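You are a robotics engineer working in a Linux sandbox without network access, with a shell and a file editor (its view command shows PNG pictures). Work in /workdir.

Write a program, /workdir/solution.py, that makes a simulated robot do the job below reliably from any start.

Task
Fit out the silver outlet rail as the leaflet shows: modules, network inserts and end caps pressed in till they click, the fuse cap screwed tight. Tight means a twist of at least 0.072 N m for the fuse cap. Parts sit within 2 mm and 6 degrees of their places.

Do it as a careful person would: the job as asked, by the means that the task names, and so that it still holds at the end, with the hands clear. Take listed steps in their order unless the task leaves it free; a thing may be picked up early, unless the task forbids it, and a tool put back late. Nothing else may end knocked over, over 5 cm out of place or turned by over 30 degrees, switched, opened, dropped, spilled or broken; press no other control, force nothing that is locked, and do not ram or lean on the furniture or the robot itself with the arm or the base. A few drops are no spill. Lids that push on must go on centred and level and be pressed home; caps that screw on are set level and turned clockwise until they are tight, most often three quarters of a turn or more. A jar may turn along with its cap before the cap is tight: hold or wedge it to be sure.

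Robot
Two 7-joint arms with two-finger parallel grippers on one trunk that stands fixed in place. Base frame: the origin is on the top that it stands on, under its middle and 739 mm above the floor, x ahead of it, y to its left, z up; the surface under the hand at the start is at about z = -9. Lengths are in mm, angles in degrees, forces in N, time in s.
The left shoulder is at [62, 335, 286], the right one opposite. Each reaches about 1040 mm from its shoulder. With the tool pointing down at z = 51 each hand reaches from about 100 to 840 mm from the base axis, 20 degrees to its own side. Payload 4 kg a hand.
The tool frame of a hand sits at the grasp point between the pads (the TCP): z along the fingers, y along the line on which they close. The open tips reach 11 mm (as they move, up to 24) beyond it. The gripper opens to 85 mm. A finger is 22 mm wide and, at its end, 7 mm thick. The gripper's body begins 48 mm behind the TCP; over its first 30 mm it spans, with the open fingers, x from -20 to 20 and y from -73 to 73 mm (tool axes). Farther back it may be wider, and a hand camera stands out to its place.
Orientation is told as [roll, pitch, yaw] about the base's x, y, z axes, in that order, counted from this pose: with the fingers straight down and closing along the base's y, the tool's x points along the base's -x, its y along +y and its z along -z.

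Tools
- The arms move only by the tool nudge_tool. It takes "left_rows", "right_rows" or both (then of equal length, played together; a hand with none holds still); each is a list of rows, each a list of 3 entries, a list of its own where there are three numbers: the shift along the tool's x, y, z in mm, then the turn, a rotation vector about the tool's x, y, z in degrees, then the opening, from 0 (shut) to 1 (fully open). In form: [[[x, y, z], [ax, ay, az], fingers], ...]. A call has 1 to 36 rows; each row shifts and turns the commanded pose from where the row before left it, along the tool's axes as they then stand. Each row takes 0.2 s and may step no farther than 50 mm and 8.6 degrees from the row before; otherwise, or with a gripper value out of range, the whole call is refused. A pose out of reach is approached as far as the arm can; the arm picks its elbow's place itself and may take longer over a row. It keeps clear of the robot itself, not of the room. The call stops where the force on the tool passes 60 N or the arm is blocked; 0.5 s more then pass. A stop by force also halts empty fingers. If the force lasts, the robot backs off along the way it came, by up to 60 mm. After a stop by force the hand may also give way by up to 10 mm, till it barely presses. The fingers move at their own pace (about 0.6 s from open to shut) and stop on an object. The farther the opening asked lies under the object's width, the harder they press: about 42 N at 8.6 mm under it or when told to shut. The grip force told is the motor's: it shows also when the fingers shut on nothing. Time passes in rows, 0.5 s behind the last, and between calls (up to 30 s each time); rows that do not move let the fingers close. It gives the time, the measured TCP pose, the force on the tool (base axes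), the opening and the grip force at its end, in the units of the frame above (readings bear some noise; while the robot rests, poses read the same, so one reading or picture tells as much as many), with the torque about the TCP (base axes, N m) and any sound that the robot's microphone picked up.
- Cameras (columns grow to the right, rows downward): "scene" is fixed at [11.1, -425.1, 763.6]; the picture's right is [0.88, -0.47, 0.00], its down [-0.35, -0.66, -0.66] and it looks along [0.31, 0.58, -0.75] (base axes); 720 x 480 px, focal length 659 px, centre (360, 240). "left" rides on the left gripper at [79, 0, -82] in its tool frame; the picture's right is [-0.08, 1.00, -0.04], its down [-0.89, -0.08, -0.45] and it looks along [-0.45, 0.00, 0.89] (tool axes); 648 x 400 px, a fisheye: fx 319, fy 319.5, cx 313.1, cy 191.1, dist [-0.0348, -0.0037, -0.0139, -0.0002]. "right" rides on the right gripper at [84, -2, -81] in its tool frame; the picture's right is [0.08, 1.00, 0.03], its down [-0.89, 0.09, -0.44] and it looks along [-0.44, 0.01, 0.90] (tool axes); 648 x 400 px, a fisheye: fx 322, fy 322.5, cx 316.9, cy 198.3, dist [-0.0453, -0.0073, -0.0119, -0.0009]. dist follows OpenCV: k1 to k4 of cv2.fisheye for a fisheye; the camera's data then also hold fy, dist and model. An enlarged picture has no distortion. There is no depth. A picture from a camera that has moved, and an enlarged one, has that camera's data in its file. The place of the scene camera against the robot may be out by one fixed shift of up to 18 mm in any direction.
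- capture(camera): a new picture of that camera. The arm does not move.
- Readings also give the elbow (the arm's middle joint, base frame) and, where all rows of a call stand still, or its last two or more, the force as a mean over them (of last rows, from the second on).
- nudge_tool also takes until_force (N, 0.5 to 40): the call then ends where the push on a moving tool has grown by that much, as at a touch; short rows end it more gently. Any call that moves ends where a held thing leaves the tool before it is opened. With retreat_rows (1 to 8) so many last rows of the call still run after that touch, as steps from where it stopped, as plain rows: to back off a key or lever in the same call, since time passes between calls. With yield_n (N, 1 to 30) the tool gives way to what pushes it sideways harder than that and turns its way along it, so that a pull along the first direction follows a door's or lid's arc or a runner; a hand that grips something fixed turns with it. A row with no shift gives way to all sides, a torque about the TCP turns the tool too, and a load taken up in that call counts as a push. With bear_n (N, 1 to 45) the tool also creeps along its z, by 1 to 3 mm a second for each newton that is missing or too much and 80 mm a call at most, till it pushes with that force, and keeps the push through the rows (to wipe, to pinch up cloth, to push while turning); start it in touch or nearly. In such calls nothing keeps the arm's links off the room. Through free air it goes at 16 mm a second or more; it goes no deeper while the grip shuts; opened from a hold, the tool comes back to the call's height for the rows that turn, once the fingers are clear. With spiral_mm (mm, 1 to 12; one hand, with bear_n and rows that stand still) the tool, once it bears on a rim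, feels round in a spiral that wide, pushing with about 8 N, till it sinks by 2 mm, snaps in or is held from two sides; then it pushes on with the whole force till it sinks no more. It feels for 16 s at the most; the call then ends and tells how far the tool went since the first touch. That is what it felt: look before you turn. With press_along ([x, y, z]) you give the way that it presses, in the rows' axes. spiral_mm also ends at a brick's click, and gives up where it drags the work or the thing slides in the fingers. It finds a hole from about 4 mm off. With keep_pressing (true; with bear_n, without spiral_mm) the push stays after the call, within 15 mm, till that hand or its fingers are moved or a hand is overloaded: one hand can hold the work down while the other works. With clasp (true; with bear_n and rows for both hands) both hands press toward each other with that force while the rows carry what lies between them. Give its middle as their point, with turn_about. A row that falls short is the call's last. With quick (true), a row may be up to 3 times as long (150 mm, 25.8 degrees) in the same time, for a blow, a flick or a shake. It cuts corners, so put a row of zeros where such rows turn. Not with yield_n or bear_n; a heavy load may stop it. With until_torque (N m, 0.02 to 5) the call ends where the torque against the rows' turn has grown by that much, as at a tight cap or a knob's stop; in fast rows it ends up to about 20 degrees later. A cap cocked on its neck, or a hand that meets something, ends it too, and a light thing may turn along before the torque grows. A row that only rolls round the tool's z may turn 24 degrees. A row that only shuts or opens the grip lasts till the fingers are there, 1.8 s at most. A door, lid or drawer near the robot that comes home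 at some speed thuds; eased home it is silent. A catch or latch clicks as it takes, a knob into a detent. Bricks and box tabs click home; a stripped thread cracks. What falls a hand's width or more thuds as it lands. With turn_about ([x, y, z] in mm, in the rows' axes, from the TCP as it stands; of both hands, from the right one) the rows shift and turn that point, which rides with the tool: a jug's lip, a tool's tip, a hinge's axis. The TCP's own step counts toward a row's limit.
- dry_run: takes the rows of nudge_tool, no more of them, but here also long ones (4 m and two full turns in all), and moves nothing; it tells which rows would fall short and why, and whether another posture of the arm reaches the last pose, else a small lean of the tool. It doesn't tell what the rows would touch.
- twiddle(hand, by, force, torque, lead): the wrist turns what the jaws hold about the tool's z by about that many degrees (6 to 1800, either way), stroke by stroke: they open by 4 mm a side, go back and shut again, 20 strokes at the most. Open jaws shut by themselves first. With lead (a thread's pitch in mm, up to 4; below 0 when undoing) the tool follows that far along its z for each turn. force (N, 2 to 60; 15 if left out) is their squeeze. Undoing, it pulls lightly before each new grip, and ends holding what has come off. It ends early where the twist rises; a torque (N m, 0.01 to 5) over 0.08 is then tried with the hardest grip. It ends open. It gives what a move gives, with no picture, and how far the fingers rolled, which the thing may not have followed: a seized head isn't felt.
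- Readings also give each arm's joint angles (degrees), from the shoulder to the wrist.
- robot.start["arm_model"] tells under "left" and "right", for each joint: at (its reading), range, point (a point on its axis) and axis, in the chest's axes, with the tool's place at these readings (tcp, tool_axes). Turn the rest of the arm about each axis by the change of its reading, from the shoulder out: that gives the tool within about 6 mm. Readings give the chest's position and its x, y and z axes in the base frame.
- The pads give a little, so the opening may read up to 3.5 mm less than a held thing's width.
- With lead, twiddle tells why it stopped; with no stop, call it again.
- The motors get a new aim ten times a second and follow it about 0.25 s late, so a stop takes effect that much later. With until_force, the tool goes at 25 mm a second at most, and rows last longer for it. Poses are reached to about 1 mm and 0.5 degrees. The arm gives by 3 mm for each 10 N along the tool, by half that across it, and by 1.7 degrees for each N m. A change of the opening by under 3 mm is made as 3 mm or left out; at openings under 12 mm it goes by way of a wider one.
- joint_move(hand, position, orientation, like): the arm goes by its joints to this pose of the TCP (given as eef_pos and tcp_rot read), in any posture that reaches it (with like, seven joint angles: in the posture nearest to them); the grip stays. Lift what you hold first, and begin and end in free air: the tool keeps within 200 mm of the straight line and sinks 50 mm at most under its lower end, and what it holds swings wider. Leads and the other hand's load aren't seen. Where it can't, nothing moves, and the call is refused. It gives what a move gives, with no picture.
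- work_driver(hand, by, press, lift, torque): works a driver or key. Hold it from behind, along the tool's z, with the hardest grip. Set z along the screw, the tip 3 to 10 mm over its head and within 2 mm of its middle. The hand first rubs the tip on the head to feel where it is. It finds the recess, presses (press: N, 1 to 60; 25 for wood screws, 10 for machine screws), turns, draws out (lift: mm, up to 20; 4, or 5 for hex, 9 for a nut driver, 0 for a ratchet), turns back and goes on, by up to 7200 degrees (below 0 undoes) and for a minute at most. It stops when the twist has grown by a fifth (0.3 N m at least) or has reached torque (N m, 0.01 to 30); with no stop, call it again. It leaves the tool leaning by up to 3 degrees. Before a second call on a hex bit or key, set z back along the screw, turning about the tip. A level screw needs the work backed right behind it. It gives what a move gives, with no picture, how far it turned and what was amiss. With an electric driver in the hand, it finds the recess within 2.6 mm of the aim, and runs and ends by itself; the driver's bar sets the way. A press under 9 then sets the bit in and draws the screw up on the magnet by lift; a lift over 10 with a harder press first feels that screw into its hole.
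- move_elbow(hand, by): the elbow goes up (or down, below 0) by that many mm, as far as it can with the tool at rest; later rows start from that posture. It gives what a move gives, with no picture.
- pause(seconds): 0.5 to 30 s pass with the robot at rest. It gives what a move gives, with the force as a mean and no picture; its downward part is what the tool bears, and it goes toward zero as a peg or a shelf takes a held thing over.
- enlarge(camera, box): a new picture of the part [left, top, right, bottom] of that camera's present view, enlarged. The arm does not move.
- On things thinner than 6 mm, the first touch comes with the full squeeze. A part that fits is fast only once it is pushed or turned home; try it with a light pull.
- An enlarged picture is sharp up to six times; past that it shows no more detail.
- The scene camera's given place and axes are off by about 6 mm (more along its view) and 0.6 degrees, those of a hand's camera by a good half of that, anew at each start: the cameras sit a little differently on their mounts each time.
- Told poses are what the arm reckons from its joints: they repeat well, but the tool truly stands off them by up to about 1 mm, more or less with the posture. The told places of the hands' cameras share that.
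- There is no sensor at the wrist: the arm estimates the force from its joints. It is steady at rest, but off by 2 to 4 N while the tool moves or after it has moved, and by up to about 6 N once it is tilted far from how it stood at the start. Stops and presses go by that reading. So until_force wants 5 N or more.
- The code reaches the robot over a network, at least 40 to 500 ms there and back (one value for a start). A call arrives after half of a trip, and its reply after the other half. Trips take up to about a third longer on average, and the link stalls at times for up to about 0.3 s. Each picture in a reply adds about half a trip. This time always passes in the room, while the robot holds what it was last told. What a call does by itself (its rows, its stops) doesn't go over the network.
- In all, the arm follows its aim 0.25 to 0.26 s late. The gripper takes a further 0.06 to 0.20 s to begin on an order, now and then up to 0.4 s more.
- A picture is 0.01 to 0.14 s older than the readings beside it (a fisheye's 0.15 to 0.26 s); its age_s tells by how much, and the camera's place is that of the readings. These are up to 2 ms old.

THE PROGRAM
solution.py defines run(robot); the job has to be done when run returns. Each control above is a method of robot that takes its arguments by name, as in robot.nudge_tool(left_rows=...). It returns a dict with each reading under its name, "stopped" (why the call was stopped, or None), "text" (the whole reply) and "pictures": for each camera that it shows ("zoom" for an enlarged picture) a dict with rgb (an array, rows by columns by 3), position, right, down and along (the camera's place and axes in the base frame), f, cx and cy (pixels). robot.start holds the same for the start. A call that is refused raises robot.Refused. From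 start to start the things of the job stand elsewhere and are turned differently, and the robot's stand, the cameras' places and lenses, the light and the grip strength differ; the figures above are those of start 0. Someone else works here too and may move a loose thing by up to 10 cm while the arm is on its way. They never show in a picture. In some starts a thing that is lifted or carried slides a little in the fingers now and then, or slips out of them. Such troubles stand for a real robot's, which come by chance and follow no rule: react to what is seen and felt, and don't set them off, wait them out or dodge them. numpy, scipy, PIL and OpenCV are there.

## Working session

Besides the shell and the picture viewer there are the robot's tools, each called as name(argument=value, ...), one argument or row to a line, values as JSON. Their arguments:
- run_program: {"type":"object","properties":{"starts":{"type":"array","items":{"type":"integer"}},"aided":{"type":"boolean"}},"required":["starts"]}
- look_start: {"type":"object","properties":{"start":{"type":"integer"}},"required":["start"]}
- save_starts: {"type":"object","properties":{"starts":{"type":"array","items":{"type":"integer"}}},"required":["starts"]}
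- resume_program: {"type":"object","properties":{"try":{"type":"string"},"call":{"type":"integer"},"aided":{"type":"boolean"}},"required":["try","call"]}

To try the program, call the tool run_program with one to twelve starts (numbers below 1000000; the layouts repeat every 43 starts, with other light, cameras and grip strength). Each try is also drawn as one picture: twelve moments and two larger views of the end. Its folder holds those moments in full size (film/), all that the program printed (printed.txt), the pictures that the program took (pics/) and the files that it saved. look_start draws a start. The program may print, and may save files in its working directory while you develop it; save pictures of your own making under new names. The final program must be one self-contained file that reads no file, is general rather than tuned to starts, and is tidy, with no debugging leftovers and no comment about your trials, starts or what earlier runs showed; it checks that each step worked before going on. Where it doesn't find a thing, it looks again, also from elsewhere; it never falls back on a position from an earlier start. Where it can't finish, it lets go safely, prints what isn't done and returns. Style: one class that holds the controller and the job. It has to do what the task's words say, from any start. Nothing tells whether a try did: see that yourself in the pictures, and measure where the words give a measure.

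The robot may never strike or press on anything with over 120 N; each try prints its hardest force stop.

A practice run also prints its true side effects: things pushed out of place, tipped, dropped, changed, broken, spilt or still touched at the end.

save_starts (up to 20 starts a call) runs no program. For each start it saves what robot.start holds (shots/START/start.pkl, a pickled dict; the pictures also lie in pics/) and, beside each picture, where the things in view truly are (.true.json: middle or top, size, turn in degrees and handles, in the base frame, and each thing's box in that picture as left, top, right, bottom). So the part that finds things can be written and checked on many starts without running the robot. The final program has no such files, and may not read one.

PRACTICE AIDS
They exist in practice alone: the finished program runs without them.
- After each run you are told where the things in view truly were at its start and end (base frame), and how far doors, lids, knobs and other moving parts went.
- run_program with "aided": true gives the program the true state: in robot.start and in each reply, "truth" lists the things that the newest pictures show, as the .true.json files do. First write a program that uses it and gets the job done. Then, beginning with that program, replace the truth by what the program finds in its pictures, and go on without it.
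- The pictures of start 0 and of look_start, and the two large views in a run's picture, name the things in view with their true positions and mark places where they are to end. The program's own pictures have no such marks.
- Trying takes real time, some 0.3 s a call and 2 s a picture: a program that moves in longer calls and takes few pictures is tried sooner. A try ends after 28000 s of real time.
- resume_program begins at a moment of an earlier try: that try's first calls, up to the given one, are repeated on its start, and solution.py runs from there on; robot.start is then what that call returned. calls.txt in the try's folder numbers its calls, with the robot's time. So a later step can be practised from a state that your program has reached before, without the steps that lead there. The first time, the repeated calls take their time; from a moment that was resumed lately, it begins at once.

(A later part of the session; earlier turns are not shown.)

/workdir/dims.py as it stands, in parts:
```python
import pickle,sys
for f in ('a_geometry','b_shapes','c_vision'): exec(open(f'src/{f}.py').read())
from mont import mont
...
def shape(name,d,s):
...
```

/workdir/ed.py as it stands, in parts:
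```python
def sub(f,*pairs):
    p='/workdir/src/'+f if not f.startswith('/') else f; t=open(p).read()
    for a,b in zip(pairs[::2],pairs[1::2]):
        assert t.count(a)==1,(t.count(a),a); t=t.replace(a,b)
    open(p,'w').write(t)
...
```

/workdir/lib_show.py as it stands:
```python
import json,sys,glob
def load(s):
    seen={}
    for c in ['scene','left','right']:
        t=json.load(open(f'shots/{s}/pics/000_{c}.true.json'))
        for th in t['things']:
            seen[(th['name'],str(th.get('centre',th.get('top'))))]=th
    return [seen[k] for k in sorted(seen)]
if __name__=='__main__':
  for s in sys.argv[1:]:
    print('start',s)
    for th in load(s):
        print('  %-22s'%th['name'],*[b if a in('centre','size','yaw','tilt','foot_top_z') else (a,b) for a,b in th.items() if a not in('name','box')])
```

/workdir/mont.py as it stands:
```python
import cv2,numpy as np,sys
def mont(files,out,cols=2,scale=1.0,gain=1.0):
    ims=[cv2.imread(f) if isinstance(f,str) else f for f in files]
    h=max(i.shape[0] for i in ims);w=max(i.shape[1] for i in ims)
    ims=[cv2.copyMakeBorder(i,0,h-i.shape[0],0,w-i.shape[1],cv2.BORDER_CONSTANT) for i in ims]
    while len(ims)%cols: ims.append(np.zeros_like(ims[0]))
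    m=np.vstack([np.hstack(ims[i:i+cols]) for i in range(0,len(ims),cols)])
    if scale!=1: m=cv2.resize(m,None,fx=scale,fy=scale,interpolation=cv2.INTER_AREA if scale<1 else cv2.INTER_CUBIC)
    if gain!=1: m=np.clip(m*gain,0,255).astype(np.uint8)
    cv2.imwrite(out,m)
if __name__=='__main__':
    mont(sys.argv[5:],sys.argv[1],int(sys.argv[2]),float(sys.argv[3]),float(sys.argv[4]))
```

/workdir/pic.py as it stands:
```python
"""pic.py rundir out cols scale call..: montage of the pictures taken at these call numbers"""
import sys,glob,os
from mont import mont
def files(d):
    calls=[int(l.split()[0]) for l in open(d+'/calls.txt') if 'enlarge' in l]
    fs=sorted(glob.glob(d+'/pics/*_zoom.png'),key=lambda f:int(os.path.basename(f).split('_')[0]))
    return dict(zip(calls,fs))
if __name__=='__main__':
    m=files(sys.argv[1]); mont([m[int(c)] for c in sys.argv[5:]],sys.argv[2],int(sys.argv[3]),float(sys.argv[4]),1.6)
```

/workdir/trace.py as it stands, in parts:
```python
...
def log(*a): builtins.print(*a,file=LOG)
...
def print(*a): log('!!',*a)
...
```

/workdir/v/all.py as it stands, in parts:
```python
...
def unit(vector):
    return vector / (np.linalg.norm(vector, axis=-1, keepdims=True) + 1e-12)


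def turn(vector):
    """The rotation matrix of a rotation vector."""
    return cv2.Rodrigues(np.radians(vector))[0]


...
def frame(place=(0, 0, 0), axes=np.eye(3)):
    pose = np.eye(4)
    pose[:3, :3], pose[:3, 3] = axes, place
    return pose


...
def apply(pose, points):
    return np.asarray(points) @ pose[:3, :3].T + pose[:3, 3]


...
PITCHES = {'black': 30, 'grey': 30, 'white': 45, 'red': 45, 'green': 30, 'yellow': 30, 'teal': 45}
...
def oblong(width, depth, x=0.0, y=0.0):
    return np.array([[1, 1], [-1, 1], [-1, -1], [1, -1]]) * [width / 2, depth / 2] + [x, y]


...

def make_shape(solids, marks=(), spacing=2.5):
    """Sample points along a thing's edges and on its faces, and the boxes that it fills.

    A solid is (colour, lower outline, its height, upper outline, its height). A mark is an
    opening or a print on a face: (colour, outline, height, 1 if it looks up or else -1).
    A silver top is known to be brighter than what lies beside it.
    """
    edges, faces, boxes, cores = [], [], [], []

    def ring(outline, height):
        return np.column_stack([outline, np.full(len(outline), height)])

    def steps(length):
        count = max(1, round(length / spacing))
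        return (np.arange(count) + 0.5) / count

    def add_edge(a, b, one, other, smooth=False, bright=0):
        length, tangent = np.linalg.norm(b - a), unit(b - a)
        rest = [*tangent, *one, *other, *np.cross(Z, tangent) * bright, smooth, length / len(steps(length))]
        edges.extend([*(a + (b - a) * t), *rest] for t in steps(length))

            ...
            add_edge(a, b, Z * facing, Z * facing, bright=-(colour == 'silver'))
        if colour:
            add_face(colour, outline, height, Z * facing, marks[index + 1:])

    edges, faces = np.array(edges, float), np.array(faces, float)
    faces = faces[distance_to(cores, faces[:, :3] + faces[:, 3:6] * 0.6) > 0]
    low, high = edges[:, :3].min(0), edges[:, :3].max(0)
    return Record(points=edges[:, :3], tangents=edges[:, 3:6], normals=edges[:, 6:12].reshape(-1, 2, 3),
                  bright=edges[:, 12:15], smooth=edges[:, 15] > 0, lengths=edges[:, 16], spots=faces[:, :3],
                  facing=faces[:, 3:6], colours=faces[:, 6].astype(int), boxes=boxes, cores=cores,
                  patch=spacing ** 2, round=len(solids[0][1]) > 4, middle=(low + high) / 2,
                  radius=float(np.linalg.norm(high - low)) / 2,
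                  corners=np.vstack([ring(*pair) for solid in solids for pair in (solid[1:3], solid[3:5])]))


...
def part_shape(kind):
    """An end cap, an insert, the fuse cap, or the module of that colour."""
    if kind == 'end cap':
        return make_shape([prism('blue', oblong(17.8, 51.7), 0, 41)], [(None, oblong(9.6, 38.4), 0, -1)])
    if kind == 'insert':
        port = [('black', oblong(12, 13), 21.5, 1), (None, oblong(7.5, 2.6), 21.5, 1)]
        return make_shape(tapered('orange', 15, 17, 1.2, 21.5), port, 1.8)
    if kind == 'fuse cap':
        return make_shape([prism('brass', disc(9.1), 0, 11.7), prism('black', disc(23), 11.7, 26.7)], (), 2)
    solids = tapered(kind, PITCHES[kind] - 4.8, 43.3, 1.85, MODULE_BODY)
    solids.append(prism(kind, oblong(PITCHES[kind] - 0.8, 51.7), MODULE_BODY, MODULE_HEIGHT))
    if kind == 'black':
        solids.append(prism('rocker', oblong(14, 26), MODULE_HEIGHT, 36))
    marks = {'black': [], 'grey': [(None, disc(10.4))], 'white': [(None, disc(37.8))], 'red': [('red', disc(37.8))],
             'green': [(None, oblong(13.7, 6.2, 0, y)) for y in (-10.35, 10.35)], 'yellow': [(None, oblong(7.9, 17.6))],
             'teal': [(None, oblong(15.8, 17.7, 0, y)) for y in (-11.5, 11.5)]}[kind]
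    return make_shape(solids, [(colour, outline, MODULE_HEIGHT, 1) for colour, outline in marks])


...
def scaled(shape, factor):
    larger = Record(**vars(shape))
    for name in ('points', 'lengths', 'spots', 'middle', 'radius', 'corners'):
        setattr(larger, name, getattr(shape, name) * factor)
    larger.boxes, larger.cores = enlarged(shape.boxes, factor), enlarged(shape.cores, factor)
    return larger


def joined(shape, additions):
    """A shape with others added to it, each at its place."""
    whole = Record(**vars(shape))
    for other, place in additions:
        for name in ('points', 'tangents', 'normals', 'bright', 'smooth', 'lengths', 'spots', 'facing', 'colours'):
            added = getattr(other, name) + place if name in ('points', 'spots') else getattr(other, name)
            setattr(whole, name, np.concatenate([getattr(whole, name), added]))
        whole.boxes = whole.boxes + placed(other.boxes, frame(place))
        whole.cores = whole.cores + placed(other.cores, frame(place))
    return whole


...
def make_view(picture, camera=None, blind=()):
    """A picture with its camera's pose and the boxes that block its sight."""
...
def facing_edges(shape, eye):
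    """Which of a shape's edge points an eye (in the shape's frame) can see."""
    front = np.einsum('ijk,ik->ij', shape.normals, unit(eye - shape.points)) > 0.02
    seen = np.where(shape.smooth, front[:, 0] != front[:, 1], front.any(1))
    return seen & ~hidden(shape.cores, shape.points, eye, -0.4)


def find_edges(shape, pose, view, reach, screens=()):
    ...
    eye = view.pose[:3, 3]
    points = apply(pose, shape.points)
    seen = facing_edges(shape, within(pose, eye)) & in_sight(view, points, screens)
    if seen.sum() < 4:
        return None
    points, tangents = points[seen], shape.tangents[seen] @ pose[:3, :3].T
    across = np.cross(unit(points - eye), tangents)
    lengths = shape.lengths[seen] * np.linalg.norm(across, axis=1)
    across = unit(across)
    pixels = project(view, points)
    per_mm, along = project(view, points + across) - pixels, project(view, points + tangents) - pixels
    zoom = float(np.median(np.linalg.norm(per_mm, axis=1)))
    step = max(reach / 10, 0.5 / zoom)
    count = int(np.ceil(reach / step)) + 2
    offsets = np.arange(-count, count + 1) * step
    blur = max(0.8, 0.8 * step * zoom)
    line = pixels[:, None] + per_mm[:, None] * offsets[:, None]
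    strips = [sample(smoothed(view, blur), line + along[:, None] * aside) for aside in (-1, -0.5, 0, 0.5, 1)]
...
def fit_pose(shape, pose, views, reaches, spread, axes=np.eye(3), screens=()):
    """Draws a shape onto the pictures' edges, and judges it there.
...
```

```bash
cd /workdir && sed -n '/@200 resight/,/== @205/p' runs/027_start49/log.txt | cut -c1-230; sed -n '/@374 resight/,/== @379/p' runs/027_start55/log.txt | cut -c1-230; grep -h "set_fingers<pick\|  plan" runs/027_start*/log.txt | grep -B1 "set_fingers<pick" | grep -v "^--" | paste - - | sed 's/plan [0-9]*s//; s/#.*F \[/F [/' | cut -c1-150; sed -n '/@387 /,/== @407/p' runs/027_start49/log.txt | head -1;  sed -n '/== @387/,/== @407/p' runs/027_start49/log.txt | cut -c1-200; python pic.py runs/027_start49 v/a.png 4 0.5 200 394 401 407
```

```text
  @200 resight insert 0.88/0.93/105 0.81/0.72/87 0.61/0.76/44 0.67/0.61/45 moved 1.0 0.9 tilt 91 err [ 0.4  0.1 -0.3] tilt 90 yaw 156.0
#177 492s move<pick nudge r rows=1 [391.7, -162.9, 68.6] [-0.5, -30.1, 153.6] F [0.1, 1.1, 0.1] op 30.8 
#178 495s feel<pick nudge r rows=9 until_force=9 [389.2, -163.8, 26.9] [0.0, -30.4, 153.4] F [0.4, 1.9, -0.1] op 30.8 
#179 496s set_fingers<pick nudge r rows=1 [389.3, -164.0, 26.9] [-0.3, -30.8, 153.5] F [0.1, 1.8, -0.4] op 0.0 
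#180 497s set_fingers<let_go nudge r rows=1 [389.2, -163.9, 26.9] [-0.3, -30.8, 153.5] F [0.2, 1.8, -0.4] op 21.8 
#181 499s move<withdraw nudge r rows=5 [389.8, -163.5, 90.5] [-0.3, -30.7, 153.5] F [0.3, 0.6, -1.8] op 21.8 
!! insert: the fingers did not close on it
== @205 insert
  @374 resight end cap 0.80/0.95/160 0.57/0.95/113 moved 0.7 1.3 tilt 90 err [-0.6  0.5  0.3] tilt 90 yaw -67.0
#327 942s move<pick nudge l rows=1 [335.6, -425.6, 69.8] [0.0, -29.8, -64.5] F [1.4, 0.4, 2.3] op 64.0 
#328 944s feel<pick nudge l rows=9 until_force=9 [334.9, -426.0, 28.2] [0.1, -30.2, -64.6] F [2.1, 2.9, 0.6] op 64.0 
#329 946s set_fingers<pick nudge l rows=1 [334.8, -426.0, 28.3] [0.1, -30.2, -64.6] F [2.1, 2.9, 0.7] op 36.9 
#330 947s set_fingers<let_go nudge l rows=1 [334.8, -426.0, 28.3] [0.1, -30.2, -64.6] F [2.2, 2.8, 0.7] op 54.7 
#331 948s move<withdraw nudge l rows=5 [334.5, -425.5, 89.8] [0.1, -30.2, -64.6] F [0.6, 0.7, 0.9] op 54.7 
!! end cap: the fingers did not close on it
== @379 end cap
   grey left seat press w 28 cost 2.4 lean 9>0 tilt 9>0	F [-0.7, 0.1, 0.6] op 28.0 
   teal left seat press w 42 cost 2.0 lean 0>0 tilt 0>0	F [-1.4, 0.0, 0.2] op 42.0 
   fuse cap left seat press w 22 cost 2.6 lean 1>0 tilt 1>0	F [0.4, -0.1, 1.6] op 21.6 
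   insert right detour  w 16 cost 6.2 lean 32>60 tilt 92>0	F [-0.7, -0.4, -1.1] op 16.0 
   insert left seat  w 14 cost 3.7 lean 0>0 tilt 0>0	F [-0.5, 0.4, 0.2] op 14.0 
   insert left detour  w 16 cost 6.3 lean 30>60 tilt 90>0	F [-1.0, -0.5, -0.2] op 16.0 
   insert left seat  w 14 cost 3.1 lean 0>0 tilt 0>0	F [-1.2, -0.6, -0.3] op 14.0 
   end cap left detour  w 49 cost 5.0 lean 29>60 tilt 89>0	F [-0.5, 0.3, -0.3] op 49.1 
   end cap right seat press w 49 cost 2.3 lean 0>0 tilt 0>0	F [-0.8, -1.3, 0.2] op 48.9 
   end cap right seat press w 49 cost 1.6 lean 2>0 tilt 2>0	F [-0.7, -1.2, 1.3] op 48.9 
   end cap right seat press w 49 cost 1.6 lean 0>0 tilt 0>0	F [-1.0, -1.9, 0.0] op 49.1 
   grey left seat press w 31 cost 2.9 lean 10>10 tilt 1>0	F [0.8, 1.0, 0.5] op 31.5 
   teal left seat press w 47 cost 1.8 lean 0>0 tilt 0>0	F [-0.3, 0.3, 1.0] op 47.7 
   fuse cap right seat press w 25 cost 2.6 lean 1>0 tilt 1>0	F [-0.4, 0.4, 2.3] op 24.3 
   insert left detour  w 23 cost 6.9 lean 46>45 tilt 97>90	F [1.8, -0.2, 0.2] op 23.6 
   insert left seat  w 16 cost 8.3 lean 35>55 tilt 90>0	F [-0.9, 1.3, 1.3] op 16.0 
   insert left detour  w 18 cost 5.3 lean 30>60 tilt 90>0	F [0.5, 0.2, -0.6] op 18.1 
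   insert left seat press w 16 cost 2.5 lean 0>0 tilt 0>0	F [-0.2, 0.7, 1.0] op 16.0 
   end cap left seat  w 55 cost 6.7 lean 28>60 tilt 88>0	F [-0.8, 0.3, 1.8] op 55.7 
   end cap left detour  w 44 cost 4.8 lean 54>35 tilt 89>90	F [0.8, 2.7, 0.1] op 44.1 
   end cap left seat  w 19 cost 6.7 lean 40>50 tilt 90>0	F [-0.8, 1.3, 0.3] op 19.6 
   grey left seat press w 29 cost 3.0 lean 12>10 tilt 8>0	F [0.5, 0.8, 1.6] op 30.5 
   teal left seat press w 44 cost 1.9 lean 1>0 tilt 1>0	F [2.4, 0.1, 1.8] op 44.8 
   fuse cap right detour  w 23 cost 3.1 lean 0>0 tilt 180>180	F [0.4, 0.9, 0.8] op 23.2 
   fuse cap right detour  w 23 cost 1.8 lean 0>0 tilt 180>180	F [0.3, 1.3, 0.2] op 23.2 
   fuse cap right detour  w 23 cost 1.8 lean 0>0 tilt 180>180	F [0.8, 0.2, -0.2] op 23.2 
   fuse cap right detour  w 23 cost 1.8 lean 0>0 tilt 180>180	F [1.1, 1.0, 1.0] op 23.2 
   fuse cap right detour  w 23 cost 1.8 lean 0>0 tilt 180>180	F [0.5, 1.7, 0.4] op 23.2 
   insert left detour  w 17 cost 3.0 lean 0>0 tilt 90>90	F [-0.3, 0.5, 2.0] op 17.1 
   insert left detour  w 17 cost 6.6 lean 31>60 tilt 91>0	F [1.0, -0.3, 0.2] op 17.1 
   insert left seat  w 17 cost 3.1 lean 0>0 tilt 0>0	F [-0.2, 0.4, 1.9] op 17.1 
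   insert left detour  w 17 cost 4.9 lean 60>30 tilt 90>0	F [1.1, -1.6, 1.2] op 17.1 
   insert left seat  w 15 cost 3.0 lean 0>0 tilt 0>0	F [0.6, 0.5, 1.6] op 15.1 
   end cap left seat  w 18 cost 3.3 lean 10>10 tilt 1>0	F [0.3, -1.0, 2.2] op 18.8 
   end cap right detour  w 41 cost 7.5 lean 55>35 tilt 88>90	F [0.3, -1.1, 1.0] op 41.7 
   end cap left detour  w 18 cost 4.4 lean 60>30 tilt 90>0	F [1.2, -1.2, 1.0] op 18.5 
   end cap left seat press w 52 cost 1.5 lean 0>0 tilt 0>0	F [1.1, -0.1, 2.9] op 52.4 
   end cap right seat press w 52 cost 2.0 lean 0>0 tilt 0>0	F [1.4, 0.3, 1.7] op 52.4 
   end cap right seat press w 52 cost 1.6 lean 0>0 tilt 0>0	F [1.9, 1.3, 0.3] op 52.4 
   grey left detour  w 40 cost 4.9 lean 35>61 tilt 180>84	F [1.2, -0.2, 3.9] op 40.6 
   grey left seat  w 48 cost 5.8 lean 24>60 tilt 84>0	F [0.6, 1.4, 2.4] op 48.4 
   teal left seat press w 41 cost 2.0 lean 0>0 tilt 0>0	F [1.1, 0.4, 3.8] op 41.3 
   fuse cap left seat press w 21 cost 2.5 lean 1>0 tilt 1>0	F [-1.7, -0.5, 3.3] op 21.1 
   insert right seat  w 16 cost 10.1 lean 30>60 tilt 90>0	F [0.1, 1.8, -0.4] op 0.0 
   insert left detour  w 16 cost 8.2 lean 60>30 tilt 90>0	F [0.0, 0.9, 3.5] op 16.0 
   insert left seat  w 14 cost 3.0 lean 0>0 tilt 0>0	F [1.0, -0.1, 1.5] op 14.0 
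   insert right detour  w 16 cost 6.6 lean 31>60 tilt 91>0	F [0.2, 0.4, 0.2] op 16.0 
   insert left seat  w 14 cost 3.8 lean 0>0 tilt 0>0	F [2.5, 1.4, 2.4] op 14.0 
   end cap left seat  w 48 cost 5.8 lean 34>55 tilt 89>0	F [0.0, 1.1, 3.1] op 48.4 
   end cap right detour  w 38 cost 5.4 lean 35>55 tilt 91>90	F [-2.4, 1.8, 1.7] op 38.2 
   end cap left detour  w 17 cost 4.6 lean 60>30 tilt 90>0	F [0.3, 0.2, 1.4] op 17.2 
   grey right seat press w 28 cost 2.6 lean 0>0 tilt 0>0	F [-1.3, -1.1, 1.4] op 27.9 
   teal left seat press w 42 cost 2.5 lean 0>0 tilt 0>0	F [-0.6, -0.3, 1.3] op 42.0 
   fuse cap left detour  w 22 cost 6.4 lean 29>60 tilt 89>0	F [1.0, 0.7, 0.6] op 21.7 
   fuse cap left seat press w 22 cost 2.5 lean 0>0 tilt 0>0	F [0.3, 0.1, 3.5] op 21.7 
   insert right detour  w 20 cost 3.6 lean 20>20 tilt 90>90	F [1.8, 0.2, 0.2] op 20.3 
   insert right seat  w 16 cost 9.1 lean 30>60 tilt 90>0	F [1.2, 0.2, -0.9] op 16.0 
   insert right detour  w 16 cost 8.9 lean 55>55 tilt 90>90	F [3.9, 0.2, -1.3] op 16.0 
   insert right detour  w 16 cost 5.8 lean 40>50 tilt 90>0	F [-0.6, -1.3, 3.8] op 16.0 
   insert right seat  w 14 cost 4.7 lean 20>20 tilt 0>0	F [0.1, 0.1, 0.1] op 14.4 
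   end cap right seat press w 49 cost 1.6 lean 0>0 tilt 0>0	F [0.6, 0.0, 1.2] op 49.2 
   end cap left detour  w 49 cost 5.1 lean 29>60 tilt 89>0	F [2.1, 2.9, 0.7] op 36.9 
   end cap right detour  w 49 cost 2.2 lean 10>10 tilt 90>90	F [-0.4, -1.6, 1.8] op 49.2 
   end cap right detour  w 39 cost 7.0 lean 30>60 tilt 91>90	F [1.8, 1.1, 0.5] op 38.8 
   end cap right detour  w 17 cost 1.8 lean 0>0 tilt 90>90	F [1.6, 0.6, 0.9] op 17.3 
   grey right seat press w 28 cost 2.5 lean 0>0 tilt 0>0	F [2.5, 2.1, 2.4] op 28.9 
   teal right seat press w 43 cost 2.1 lean 1>0 tilt 1>0	F [-1.3, -1.1, 0.9] op 43.2 
   insert right seat  w 15 cost 3.0 lean 0>0 tilt 0>0	F [-0.1, 0.0, 1.6] op 15.0 
   insert right detour  w 21 cost 6.8 lean 30>60 tilt 90>90	F [1.6, 1.8, 0.0] op 20.7 
   insert right seat  w 15 cost 8.3 lean 35>55 tilt 90>0	F [1.0, 1.8, 0.1] op 15.0 
   end cap right seat press w 50 cost 1.6 lean 1>0 tilt 1>0	F [0.9, -0.2, 1.3] op 50.7 
   end cap right detour  w 50 cost 7.0 lean 52>40 tilt 88>180	F [2.7, -0.3, 1.3] op 50.7 
   end cap right seat press w 50 cost 1.5 lean 1>0 tilt 1>0	F [1.0, 1.2, 0.5] op 50.7 
   end cap right seat press w 50 cost 1.5 lean 0>0 tilt 0>0	F [1.8, -0.4, 1.1] op 50.7 
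== @387 end cap
== @387 end cap
  plan 1s end cap left detour  w 17 cost 4.6 lean 60>30 tilt 90>0
#349 886s assume<swing joint r [431.3, -217.4, 118.3] [7.4, 37.9, -28.0] F [0.0, 1.6, 0.4] op 44.1 q [-21  51 -35  89  -2  73 141] dq 1 
#350 888s assume<swing joint r [506.1, -215.6, 199.8] [19.3, 14.6, -29.7] F [-0.2, 1.5, -1.1] op 44.1 q [-37  43 -61  94  15  58 126] dq 0 
#351 890s assume<swing joint r [338.5, -491.6, 167.2] [6.1, 14.1, -71.9] F [-0.9, 0.7, 0.0] op 44.1 q [-79  28 -50 114   9  55 132] dq 0 
#352 893s assume<swing joint r [293.3, -489.1, 230.1] [0.0, 0.1, -30.1] F [-0.6, 0.6, -0.6] op 44.1 q [-102   14  -78  118   16   60  166] dq 0 
#353 894s move<travel nudge r rows=2 [293.2, -488.7, 229.1] [0.0, 0.0, -30.1] F [-0.7, 1.0, -0.2] op 44.1 
#354 900s move<travel nudge l rows=23 [382.4, -177.5, 81.8] [-0.1, 59.7, 59.9] F [1.1, 2.3, 2.5] op 32.0 
  @394 resight end cap 0.49/0.79/28 0.43/0.78/18 moved 2.0 1.2 tilt 90 err [-2.6 -4.5 -0.2] tilt 90 yaw -28.0
#355 902s move<pick nudge l rows=1 [381.4, -181.6, 74.7] [0.8, 60.4, 62.0] F [3.0, 0.5, 3.4] op 32.0 
#356 904s feel<pick nudge l rows=9 until_force=9 [382.0, -179.9, 33.6] [0.7, 60.4, 61.5] F [1.1, 1.1, 1.8] op 32.0 
#357 905s set_fingers<pick nudge l rows=1 [382.1, -179.9, 33.8] [0.7, 60.4, 61.4] F [0.3, 0.2, 1.4] op 17.2 
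#358 906s move<pick nudge l rows=3 [381.3, -180.8, 74.6] [0.2, 60.0, 61.5] F [1.8, 0.9, -0.4] op 17.2 
#359 910s move<travel nudge l rows=15 [112.0, -164.7, 103.1] [-0.4, -30.0, 0.1] F [1.1, 1.0, 0.4] op 17.2 
  @400 grip end cap 0.76/0.97/63 0.76/0.97/63 2 best 0.76 d [-1.9 -0.1 -3.1] [-0.   4.8 -0. ] err [ 1.8  0.1 -1.9] tilt 179 yaw -90.0
#360 911s move<set_down nudge l rows=1 [109.6, -164.8, 68.2] [0.0, -34.6, 0.1] F [-0.2, -1.0, 2.4] op 17.2 
#361 913s feel<set_down nudge l rows=9 until_force=9 [109.1, -164.9, 28.9] [0.1, -34.4, 0.0] F [1.6, -0.1, 8.7] op 17.2 
#362 914s relax<let_go nudge l rows=2 [109.0, -165.0, 28.9] [0.0, -34.4, 0.0] F [1.7, -0.7, 6.6] op 17.2 
#363 915s set_fingers<let_go nudge l rows=1 [108.7, -164.8, 28.4] [0.4, -34.9, -0.2] F [0.9, -1.3, 4.5] op 22.2 
#364 917s move<withdraw nudge l rows=5 [108.5, -164.4, 90.0] [0.1, -34.7, -0.1] F [0.3, -1.0, -0.1] op 22.2 
== @405 end cap
  plan 0s end cap left seat press w 48 cost 1.6 lean 0>0 tilt 0>0
#365 921s move<travel nudge l rows=14 [122.1, -158.7, 88.2] [-0.1, 0.1, 90.1] F [2.3, 0.6, 2.4] op 63.2 
  @407 resight end cap 0.73/0.95/136 0.78/0.94/160 moved 2.6 179.3 tilt 179 
!! end cap: it lies another way round
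== @407 end capTraceback (most recent call last):
  File "/workdir/pic.py", line 9, in <module>
    m=files(sys.argv[1]); mont([m[int(c)] for c in sys.argv[5:]],sys.argv[2],int(sys.argv[3]),float(sys.argv[4]),1.6)
                                ~^^^^^^^^
KeyError: 401
```

View /workdir/v/a.png

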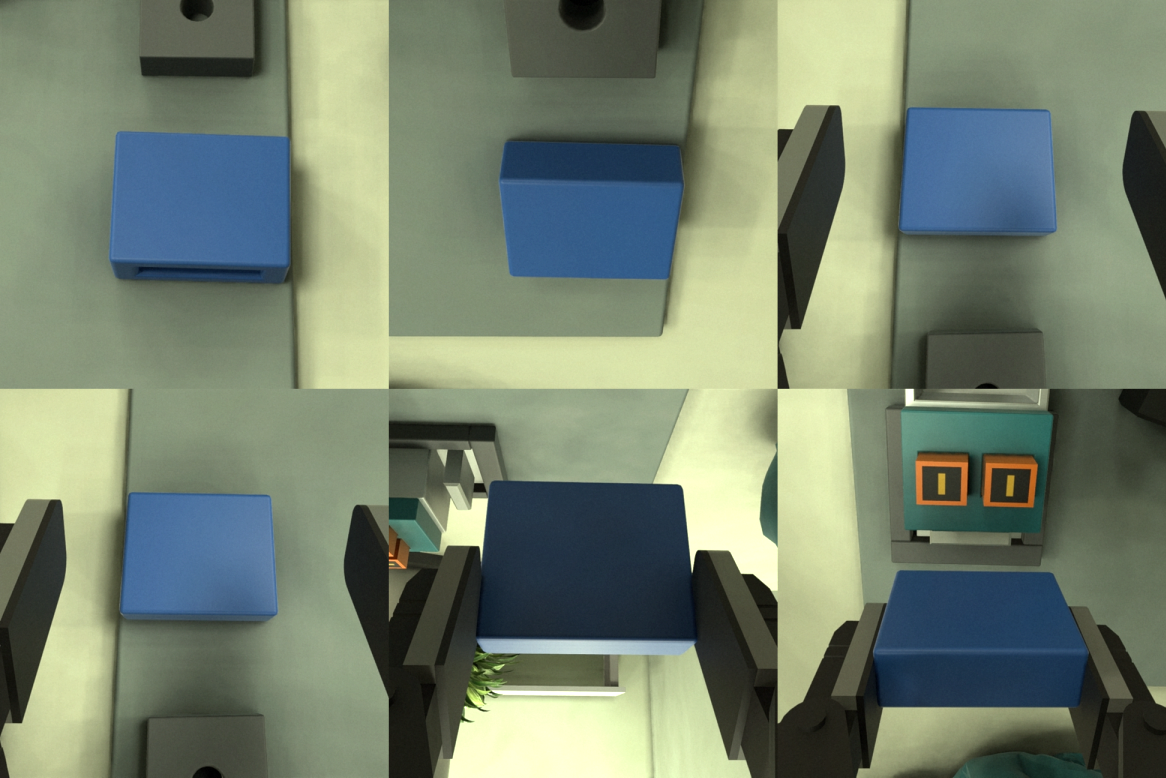

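```bash
cd /workdir && cp -r src src_027 && cat ed.py && python - <<'E'
from ed import *
sub('b_shapes',
"def make_shape(solids, marks=(), spacing=2.5):","def make_shape(solids, marks=(), spacing=2.5, rounding=0.0):",
"    A silver top is known to be brighter than what lies beside it.","    A silver top is known to be brighter than what lies beside it. rounding is the edges' radius.",
"rest = [*tangent, *one, *other, *np.cross(Z, tangent) * bright, smooth, length / len(steps(length))]",
"rest = [*tangent, *one, *other, *np.cross(Z, tangent) * bright, smooth, length / len(steps(length)),\n                rounding * (abs(one @ other) < 0.1)]",
"lengths=edges[:, 16], spots=faces[:, :3],\n                  facing=faces[:, 3:6], colours=faces[:, 6].astype(int), boxes=boxes, cores=cores,\n                  patch","lengths=edges[:, 16], radii=edges[:, 17],\n                  spots=faces[:, :3], facing=faces[:, 3:6], colours=faces[:, 6].astype(int), boxes=boxes,\n                  cores=cores, patch",
"oblong(17.8, 51.7), 0, 41)], [(None, oblong(9.6, 38.4), 0, -1)])","oblong(18.4, 52), 0, 40.9)], [(None, oblong(9.6, 38.4), 0, -1)], 2.5, 1.3)",
"oblong(PITCHES[kind] - 0.8, 51.7)","oblong(PITCHES[kind] - 0.6, 52)",
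"'smooth', 'lengths', 'spots', 'facing', 'colours'):\n            added","'smooth', 'lengths', 'radii', 'spots', 'facing',\n                     'colours'):\n            added")
sub('c_vision',
"""    front = np.einsum('ijk,ik->ij', shape.normals, unit(eye - shape.points)) > 0.02
""","""    marks = (shape.normals[:, 0] == shape.normals[:, 1]).all(1, keepdims=True)
    front = np.einsum('ijk,ik->ij', shape.normals, unit(eye - shape.points)) > np.where(marks, 0.25, 0.02)
""",
"""    across = unit(across)
""","""    across, normals = unit(across), shape.normals[seen] @ pose[:3, :3].T
    outward = normals.sum(1)
    creases = (np.einsum('ijk,ik->ij', normals, eye - points) > 0).all(1, keepdims=True)
    bulge = np.where(creases, unit(outward), across * np.sign((across * outward).sum(1, keepdims=True)))
    points = points + shape.radii[seen, None] * (bulge - outward)
""")
E
cat > vw.py <<'E'
from dev import *
import json,pic,re
def kind_of(name):
    if 'end cap' in name: return 'end cap'
    if 'insert' in name: return 'insert'
    if name=='fuse cap': return name
    if 'module' in name: return name.split()[0]
def views_of(run,only=None):
    F=pic.files('runs/'+run); out={}
    for c,cam,told,pose,grey,blind,tool,op,truth in pickle.load(open('runs/%s/views.pkl'%run,'rb')):
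        if only is not None and c not in only: continue
        p=json.load(open(F[c][:-3]+'json')); p['rgb']=cv2.imread(F[c])[...,::-1].copy(); v=make_view(p,cam,blind); v.pose,v.grey,v.tool,v.opening,v.truth=pose,grey,tool,op,truth; out[c]=v
    return out
E
cat > t_f.py <<'E'
from vw import *
import collections
R=collections.defaultdict(list); radii=(0,.4,.8,1.2,1.6,2)
for run in sorted(glob.glob('runs/027*')):
    run=run[5:]; s=pickle.load(open(sorted(glob.glob('runs/%s/s0*.pkl'%run))[0],'rb'))['scale']
    L=re.findall(r'@(\d+) (grip|resight) ([a-z ]+) \d',open('runs/%s/log.txt'%run).read()); V=views_of(run,{int(l[0]) for l in L}); last=None
    for c,what,k in L:
        v=V.get(int(c))
        if v is None or (what,k)==last: continue
        last=what,k
        T=[t for t in v.truth if kind_of(t['name'])==k and t['tilt']<3 and np.linalg.norm(t['centre']-v.tool[:3,3])<110]
        if not T: continue
        t=min(T,key=lambda t:np.linalg.norm(t['centre']-v.tool[:3,3])); sh=scaled(part_shape(k),s); p0=frame(t['centre'],turn(Z*t['yaw']))@frame(-sh.middle); row=[]
        perp=abs((sh.normals[:,0]*sh.normals[:,1]).sum(1))<.1
        for r in radii:
            sh.radii=perp*r; j=fit_pose(sh,p0,[v],[4,3,2,1.5,1,.7,.7],[4,4,4,2,2,2]); row.append([(apply(j.pose,sh.middle)-t['centre'])@unit(t['centre']-v.pose[:3,3]),j.edges])
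        R[k,what].append(row)
for k in sorted(R):
    a=np.array(R[k]); print(k,len(a),'depth',np.median(a[...,0],0),'sd %.1f'%a[:,2,0].std(),'edges',a[...,1].mean(0))
E
python t_f.py
```

```text
def sub(f,*pairs):
    p='/workdir/src/'+f if not f.startswith('/') else f; t=open(p).read()
    for a,b in zip(pairs[::2],pairs[1::2]):
        assert t.count(a)==1,(t.count(a),a); t=t.replace(a,b)
    open(p,'w').write(t)
def func(f,name,new):
    """replaces a whole def"""
    import re
    p='/workdir/src/'+f; L=open(p).read().split('\n')
    i=[k for k,l in enumerate(L) if re.match(r'\s*def %s\('%name,l)]; assert len(i)==1,(name,i); i=i[0]
    ind=len(L[i])-len(L[i].lstrip()); j=i+1
    while j<len(L) and (not L[j].strip() or len(L[j])-len(L[j].lstrip())>ind): j+=1
    while not L[j-1].strip(): j-=1
    new=new.strip('\n').split('\n') if new.strip() else []
    if not new:
        while j<len(L)-1 and not L[j].strip(): j+=1
    open(p,'w').write('\n'.join(L[:i]+new+L[j:]))
('end cap', 'grip') 15 depth [1.64 1.64 1.64 1.64 1.64 1.64] sd 1.2 edges [0.8 0.8 0.8 0.8 0.8 0.8]
('end cap', 'resight') 11 depth [1.73 1.73 1.73 1.73 1.73 1.73] sd 1.2 edges [0.78 0.78 0.78 0.78 0.78 0.78]
('fuse cap', 'grip') 5 depth [2.28 2.28 2.28 2.28 2.28 2.28] sd 0.7 edges [0.6 0.6 0.6 0.6 0.6 0.6]
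('fuse cap', 'resight') 4 depth [3.04 3.04 3.04 3.04 3.04 3.04] sd 0.5 edges [0.63 0.63 0.63 0.63 0.63 0.63]
('grey', 'grip') 4 depth [-0.25 -0.25 -0.25 -0.25 -0.25 -0.25] sd 0.6 edges [0.64 0.64 0.64 0.64 0.64 0.64]
('grey', 'resight') 4 depth [-0.65 -0.65 -0.65 -0.65 -0.65 -0.65] sd 0.8 edges [0.72 0.72 0.72 0.72 0.72 0.72]
('insert', 'grip') 20 depth [-0.15 -0.15 -0.15 -0.15 -0.15 -0.15] sd 1.4 edges [0.8 0.8 0.8 0.8 0.8 0.8]
('insert', 'resight') 9 depth [0.32 0.32 0.32 0.32 0.32 0.32] sd 0.4 edges [0.75 0.75 0.75 0.75 0.75 0.75]
('teal', 'grip') 6 depth [0.19 0.19 0.19 0.19 0.19 0.19] sd 0.3 edges [0.76 0.76 0.76 0.76 0.76 0.76]
('teal', 'resight') 6 depth [0.31 0.31 0.31 0.31 0.31 0.31] sd 0.5 edges [0.81 0.81 0.81 0.81 0.81 0.81]Traceback (most recent call last):
  File "<stdin>", line 2, in <module>
  File "/workdir/ed.py", line 2, in sub
    p='/workdir/src/'+f if not f.startswith('/') else f; t=open(p).read()
                                                           ~~~~^^^
FileNotFoundError: [Errno 2] No such file or directory: '/workdir/src/b_shapes'
```

```bash
cd /workdir && python - <<'E'
from ed import *
sub('b_shapes.py',
"def make_shape(solids, marks=(), spacing=2.5):","def make_shape(solids, marks=(), spacing=2.5, rounding=0.0):",
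"    A silver top is known to be brighter than what lies beside it.","    A silver top is known to be brighter than what lies beside it. rounding is the edges' radius.",
"rest = [*tangent, *one, *other, *np.cross(Z, tangent) * bright, smooth, length / len(steps(length))]",
"rest = [*tangent, *one, *other, *np.cross(Z, tangent) * bright, smooth, length / len(steps(length)),\n                rounding * (abs(one @ other) < 0.1)]",
"lengths=edges[:, 16], spots=faces[:, :3],\n                  facing=faces[:, 3:6], colours=faces[:, 6].astype(int), boxes=boxes, cores=cores,\n                  patch","lengths=edges[:, 16], radii=edges[:, 17],\n                  spots=faces[:, :3], facing=faces[:, 3:6], colours=faces[:, 6].astype(int), boxes=boxes,\n                  cores=cores, patch",
"oblong(17.8, 51.7), 0, 41)], [(None, oblong(9.6, 38.4), 0, -1)])","oblong(18.4, 52), 0, 40.9)], [(None, oblong(9.6, 38.4), 0, -1)], 2.5, 1.3)",
"'smooth', 'lengths', 'spots', 'facing', 'colours'):\n            added","'smooth', 'lengths', 'radii', 'spots', 'facing',\n                     'colours'):\n            added")
sub('c_vision.py',
"""    front = np.einsum('ijk,ik->ij', shape.normals, unit(eye - shape.points)) > 0.02
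""","""    marks = (shape.normals[:, 0] == shape.normals[:, 1]).all(1, keepdims=True)
    front = np.einsum('ijk,ik->ij', shape.normals, unit(eye - shape.points)) > np.where(marks, 0.25, 0.02)
""",
"""    across = unit(across)
""","""    across, normals = unit(across), shape.normals[seen] @ pose[:3, :3].T
    outward = normals.sum(1)
    creases = (np.einsum('ijk,ik->ij', normals, eye - points) > 0).all(1, keepdims=True)
    bulge = np.where(creases, unit(outward), across * np.sign((across * outward).sum(1, keepdims=True)))
    points = points + shape.radii[seen, None] * (bulge - outward)
""")
E
python t_f.py; python pic.py runs/027_start0 v/a.png 2 0.8 90 99
```

```text
('end cap', 'grip') 15 depth [ 3.32  2.78  1.76  0.97  0.33 -0.16] sd 0.7 edges [0.78 0.8  0.81 0.81 0.8  0.79]
('end cap', 'resight') 11 depth [ 3.39  2.75  1.79  1.4   0.53 -0.05] sd 1.3 edges [0.74 0.76 0.78 0.8  0.8  0.79]
('fuse cap', 'grip') 5 depth [ 2.28  1.36  0.39 -0.5  -1.38 -2.5 ] sd 0.8 edges [0.6  0.59 0.58 0.56 0.55 0.54]
('fuse cap', 'resight') 4 depth [ 3.04  1.89  1.08  0.84 -0.31 -1.37] sd 0.8 edges [0.63 0.63 0.63 0.63 0.62 0.61]
('grey', 'grip') 4 depth [-0.25 -0.56 -1.03 -1.62 -2.3  -2.82] sd 0.5 edges [0.64 0.64 0.63 0.62 0.6  0.58]
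('grey', 'resight') 4 depth [-0.65 -0.77 -1.21 -1.83 -2.17 -2.63] sd 0.8 edges [0.72 0.74 0.73 0.73 0.73 0.72]
('insert', 'grip') 20 depth [-0.15 -0.83 -1.34 -0.76 -0.6  -0.69] sd 1.4 edges [0.8  0.79 0.77 0.75 0.73 0.71]
('insert', 'resight') 9 depth [ 0.32 -0.46 -0.84 -0.85 -0.92 -0.97] sd 0.4 edges [0.75 0.75 0.74 0.72 0.69 0.67]
('teal', 'grip') 6 depth [ 0.19 -0.22 -0.58 -0.83 -1.14 -1.52] sd 0.3 edges [0.76 0.75 0.73 0.71 0.67 0.63]
('teal', 'resight') 6 depth [ 0.31 -0.22 -0.76 -1.23 -1.57 -1.9 ] sd 0.5 edges [0.81 0.81 0.81 0.79 0.77 0.74]
```

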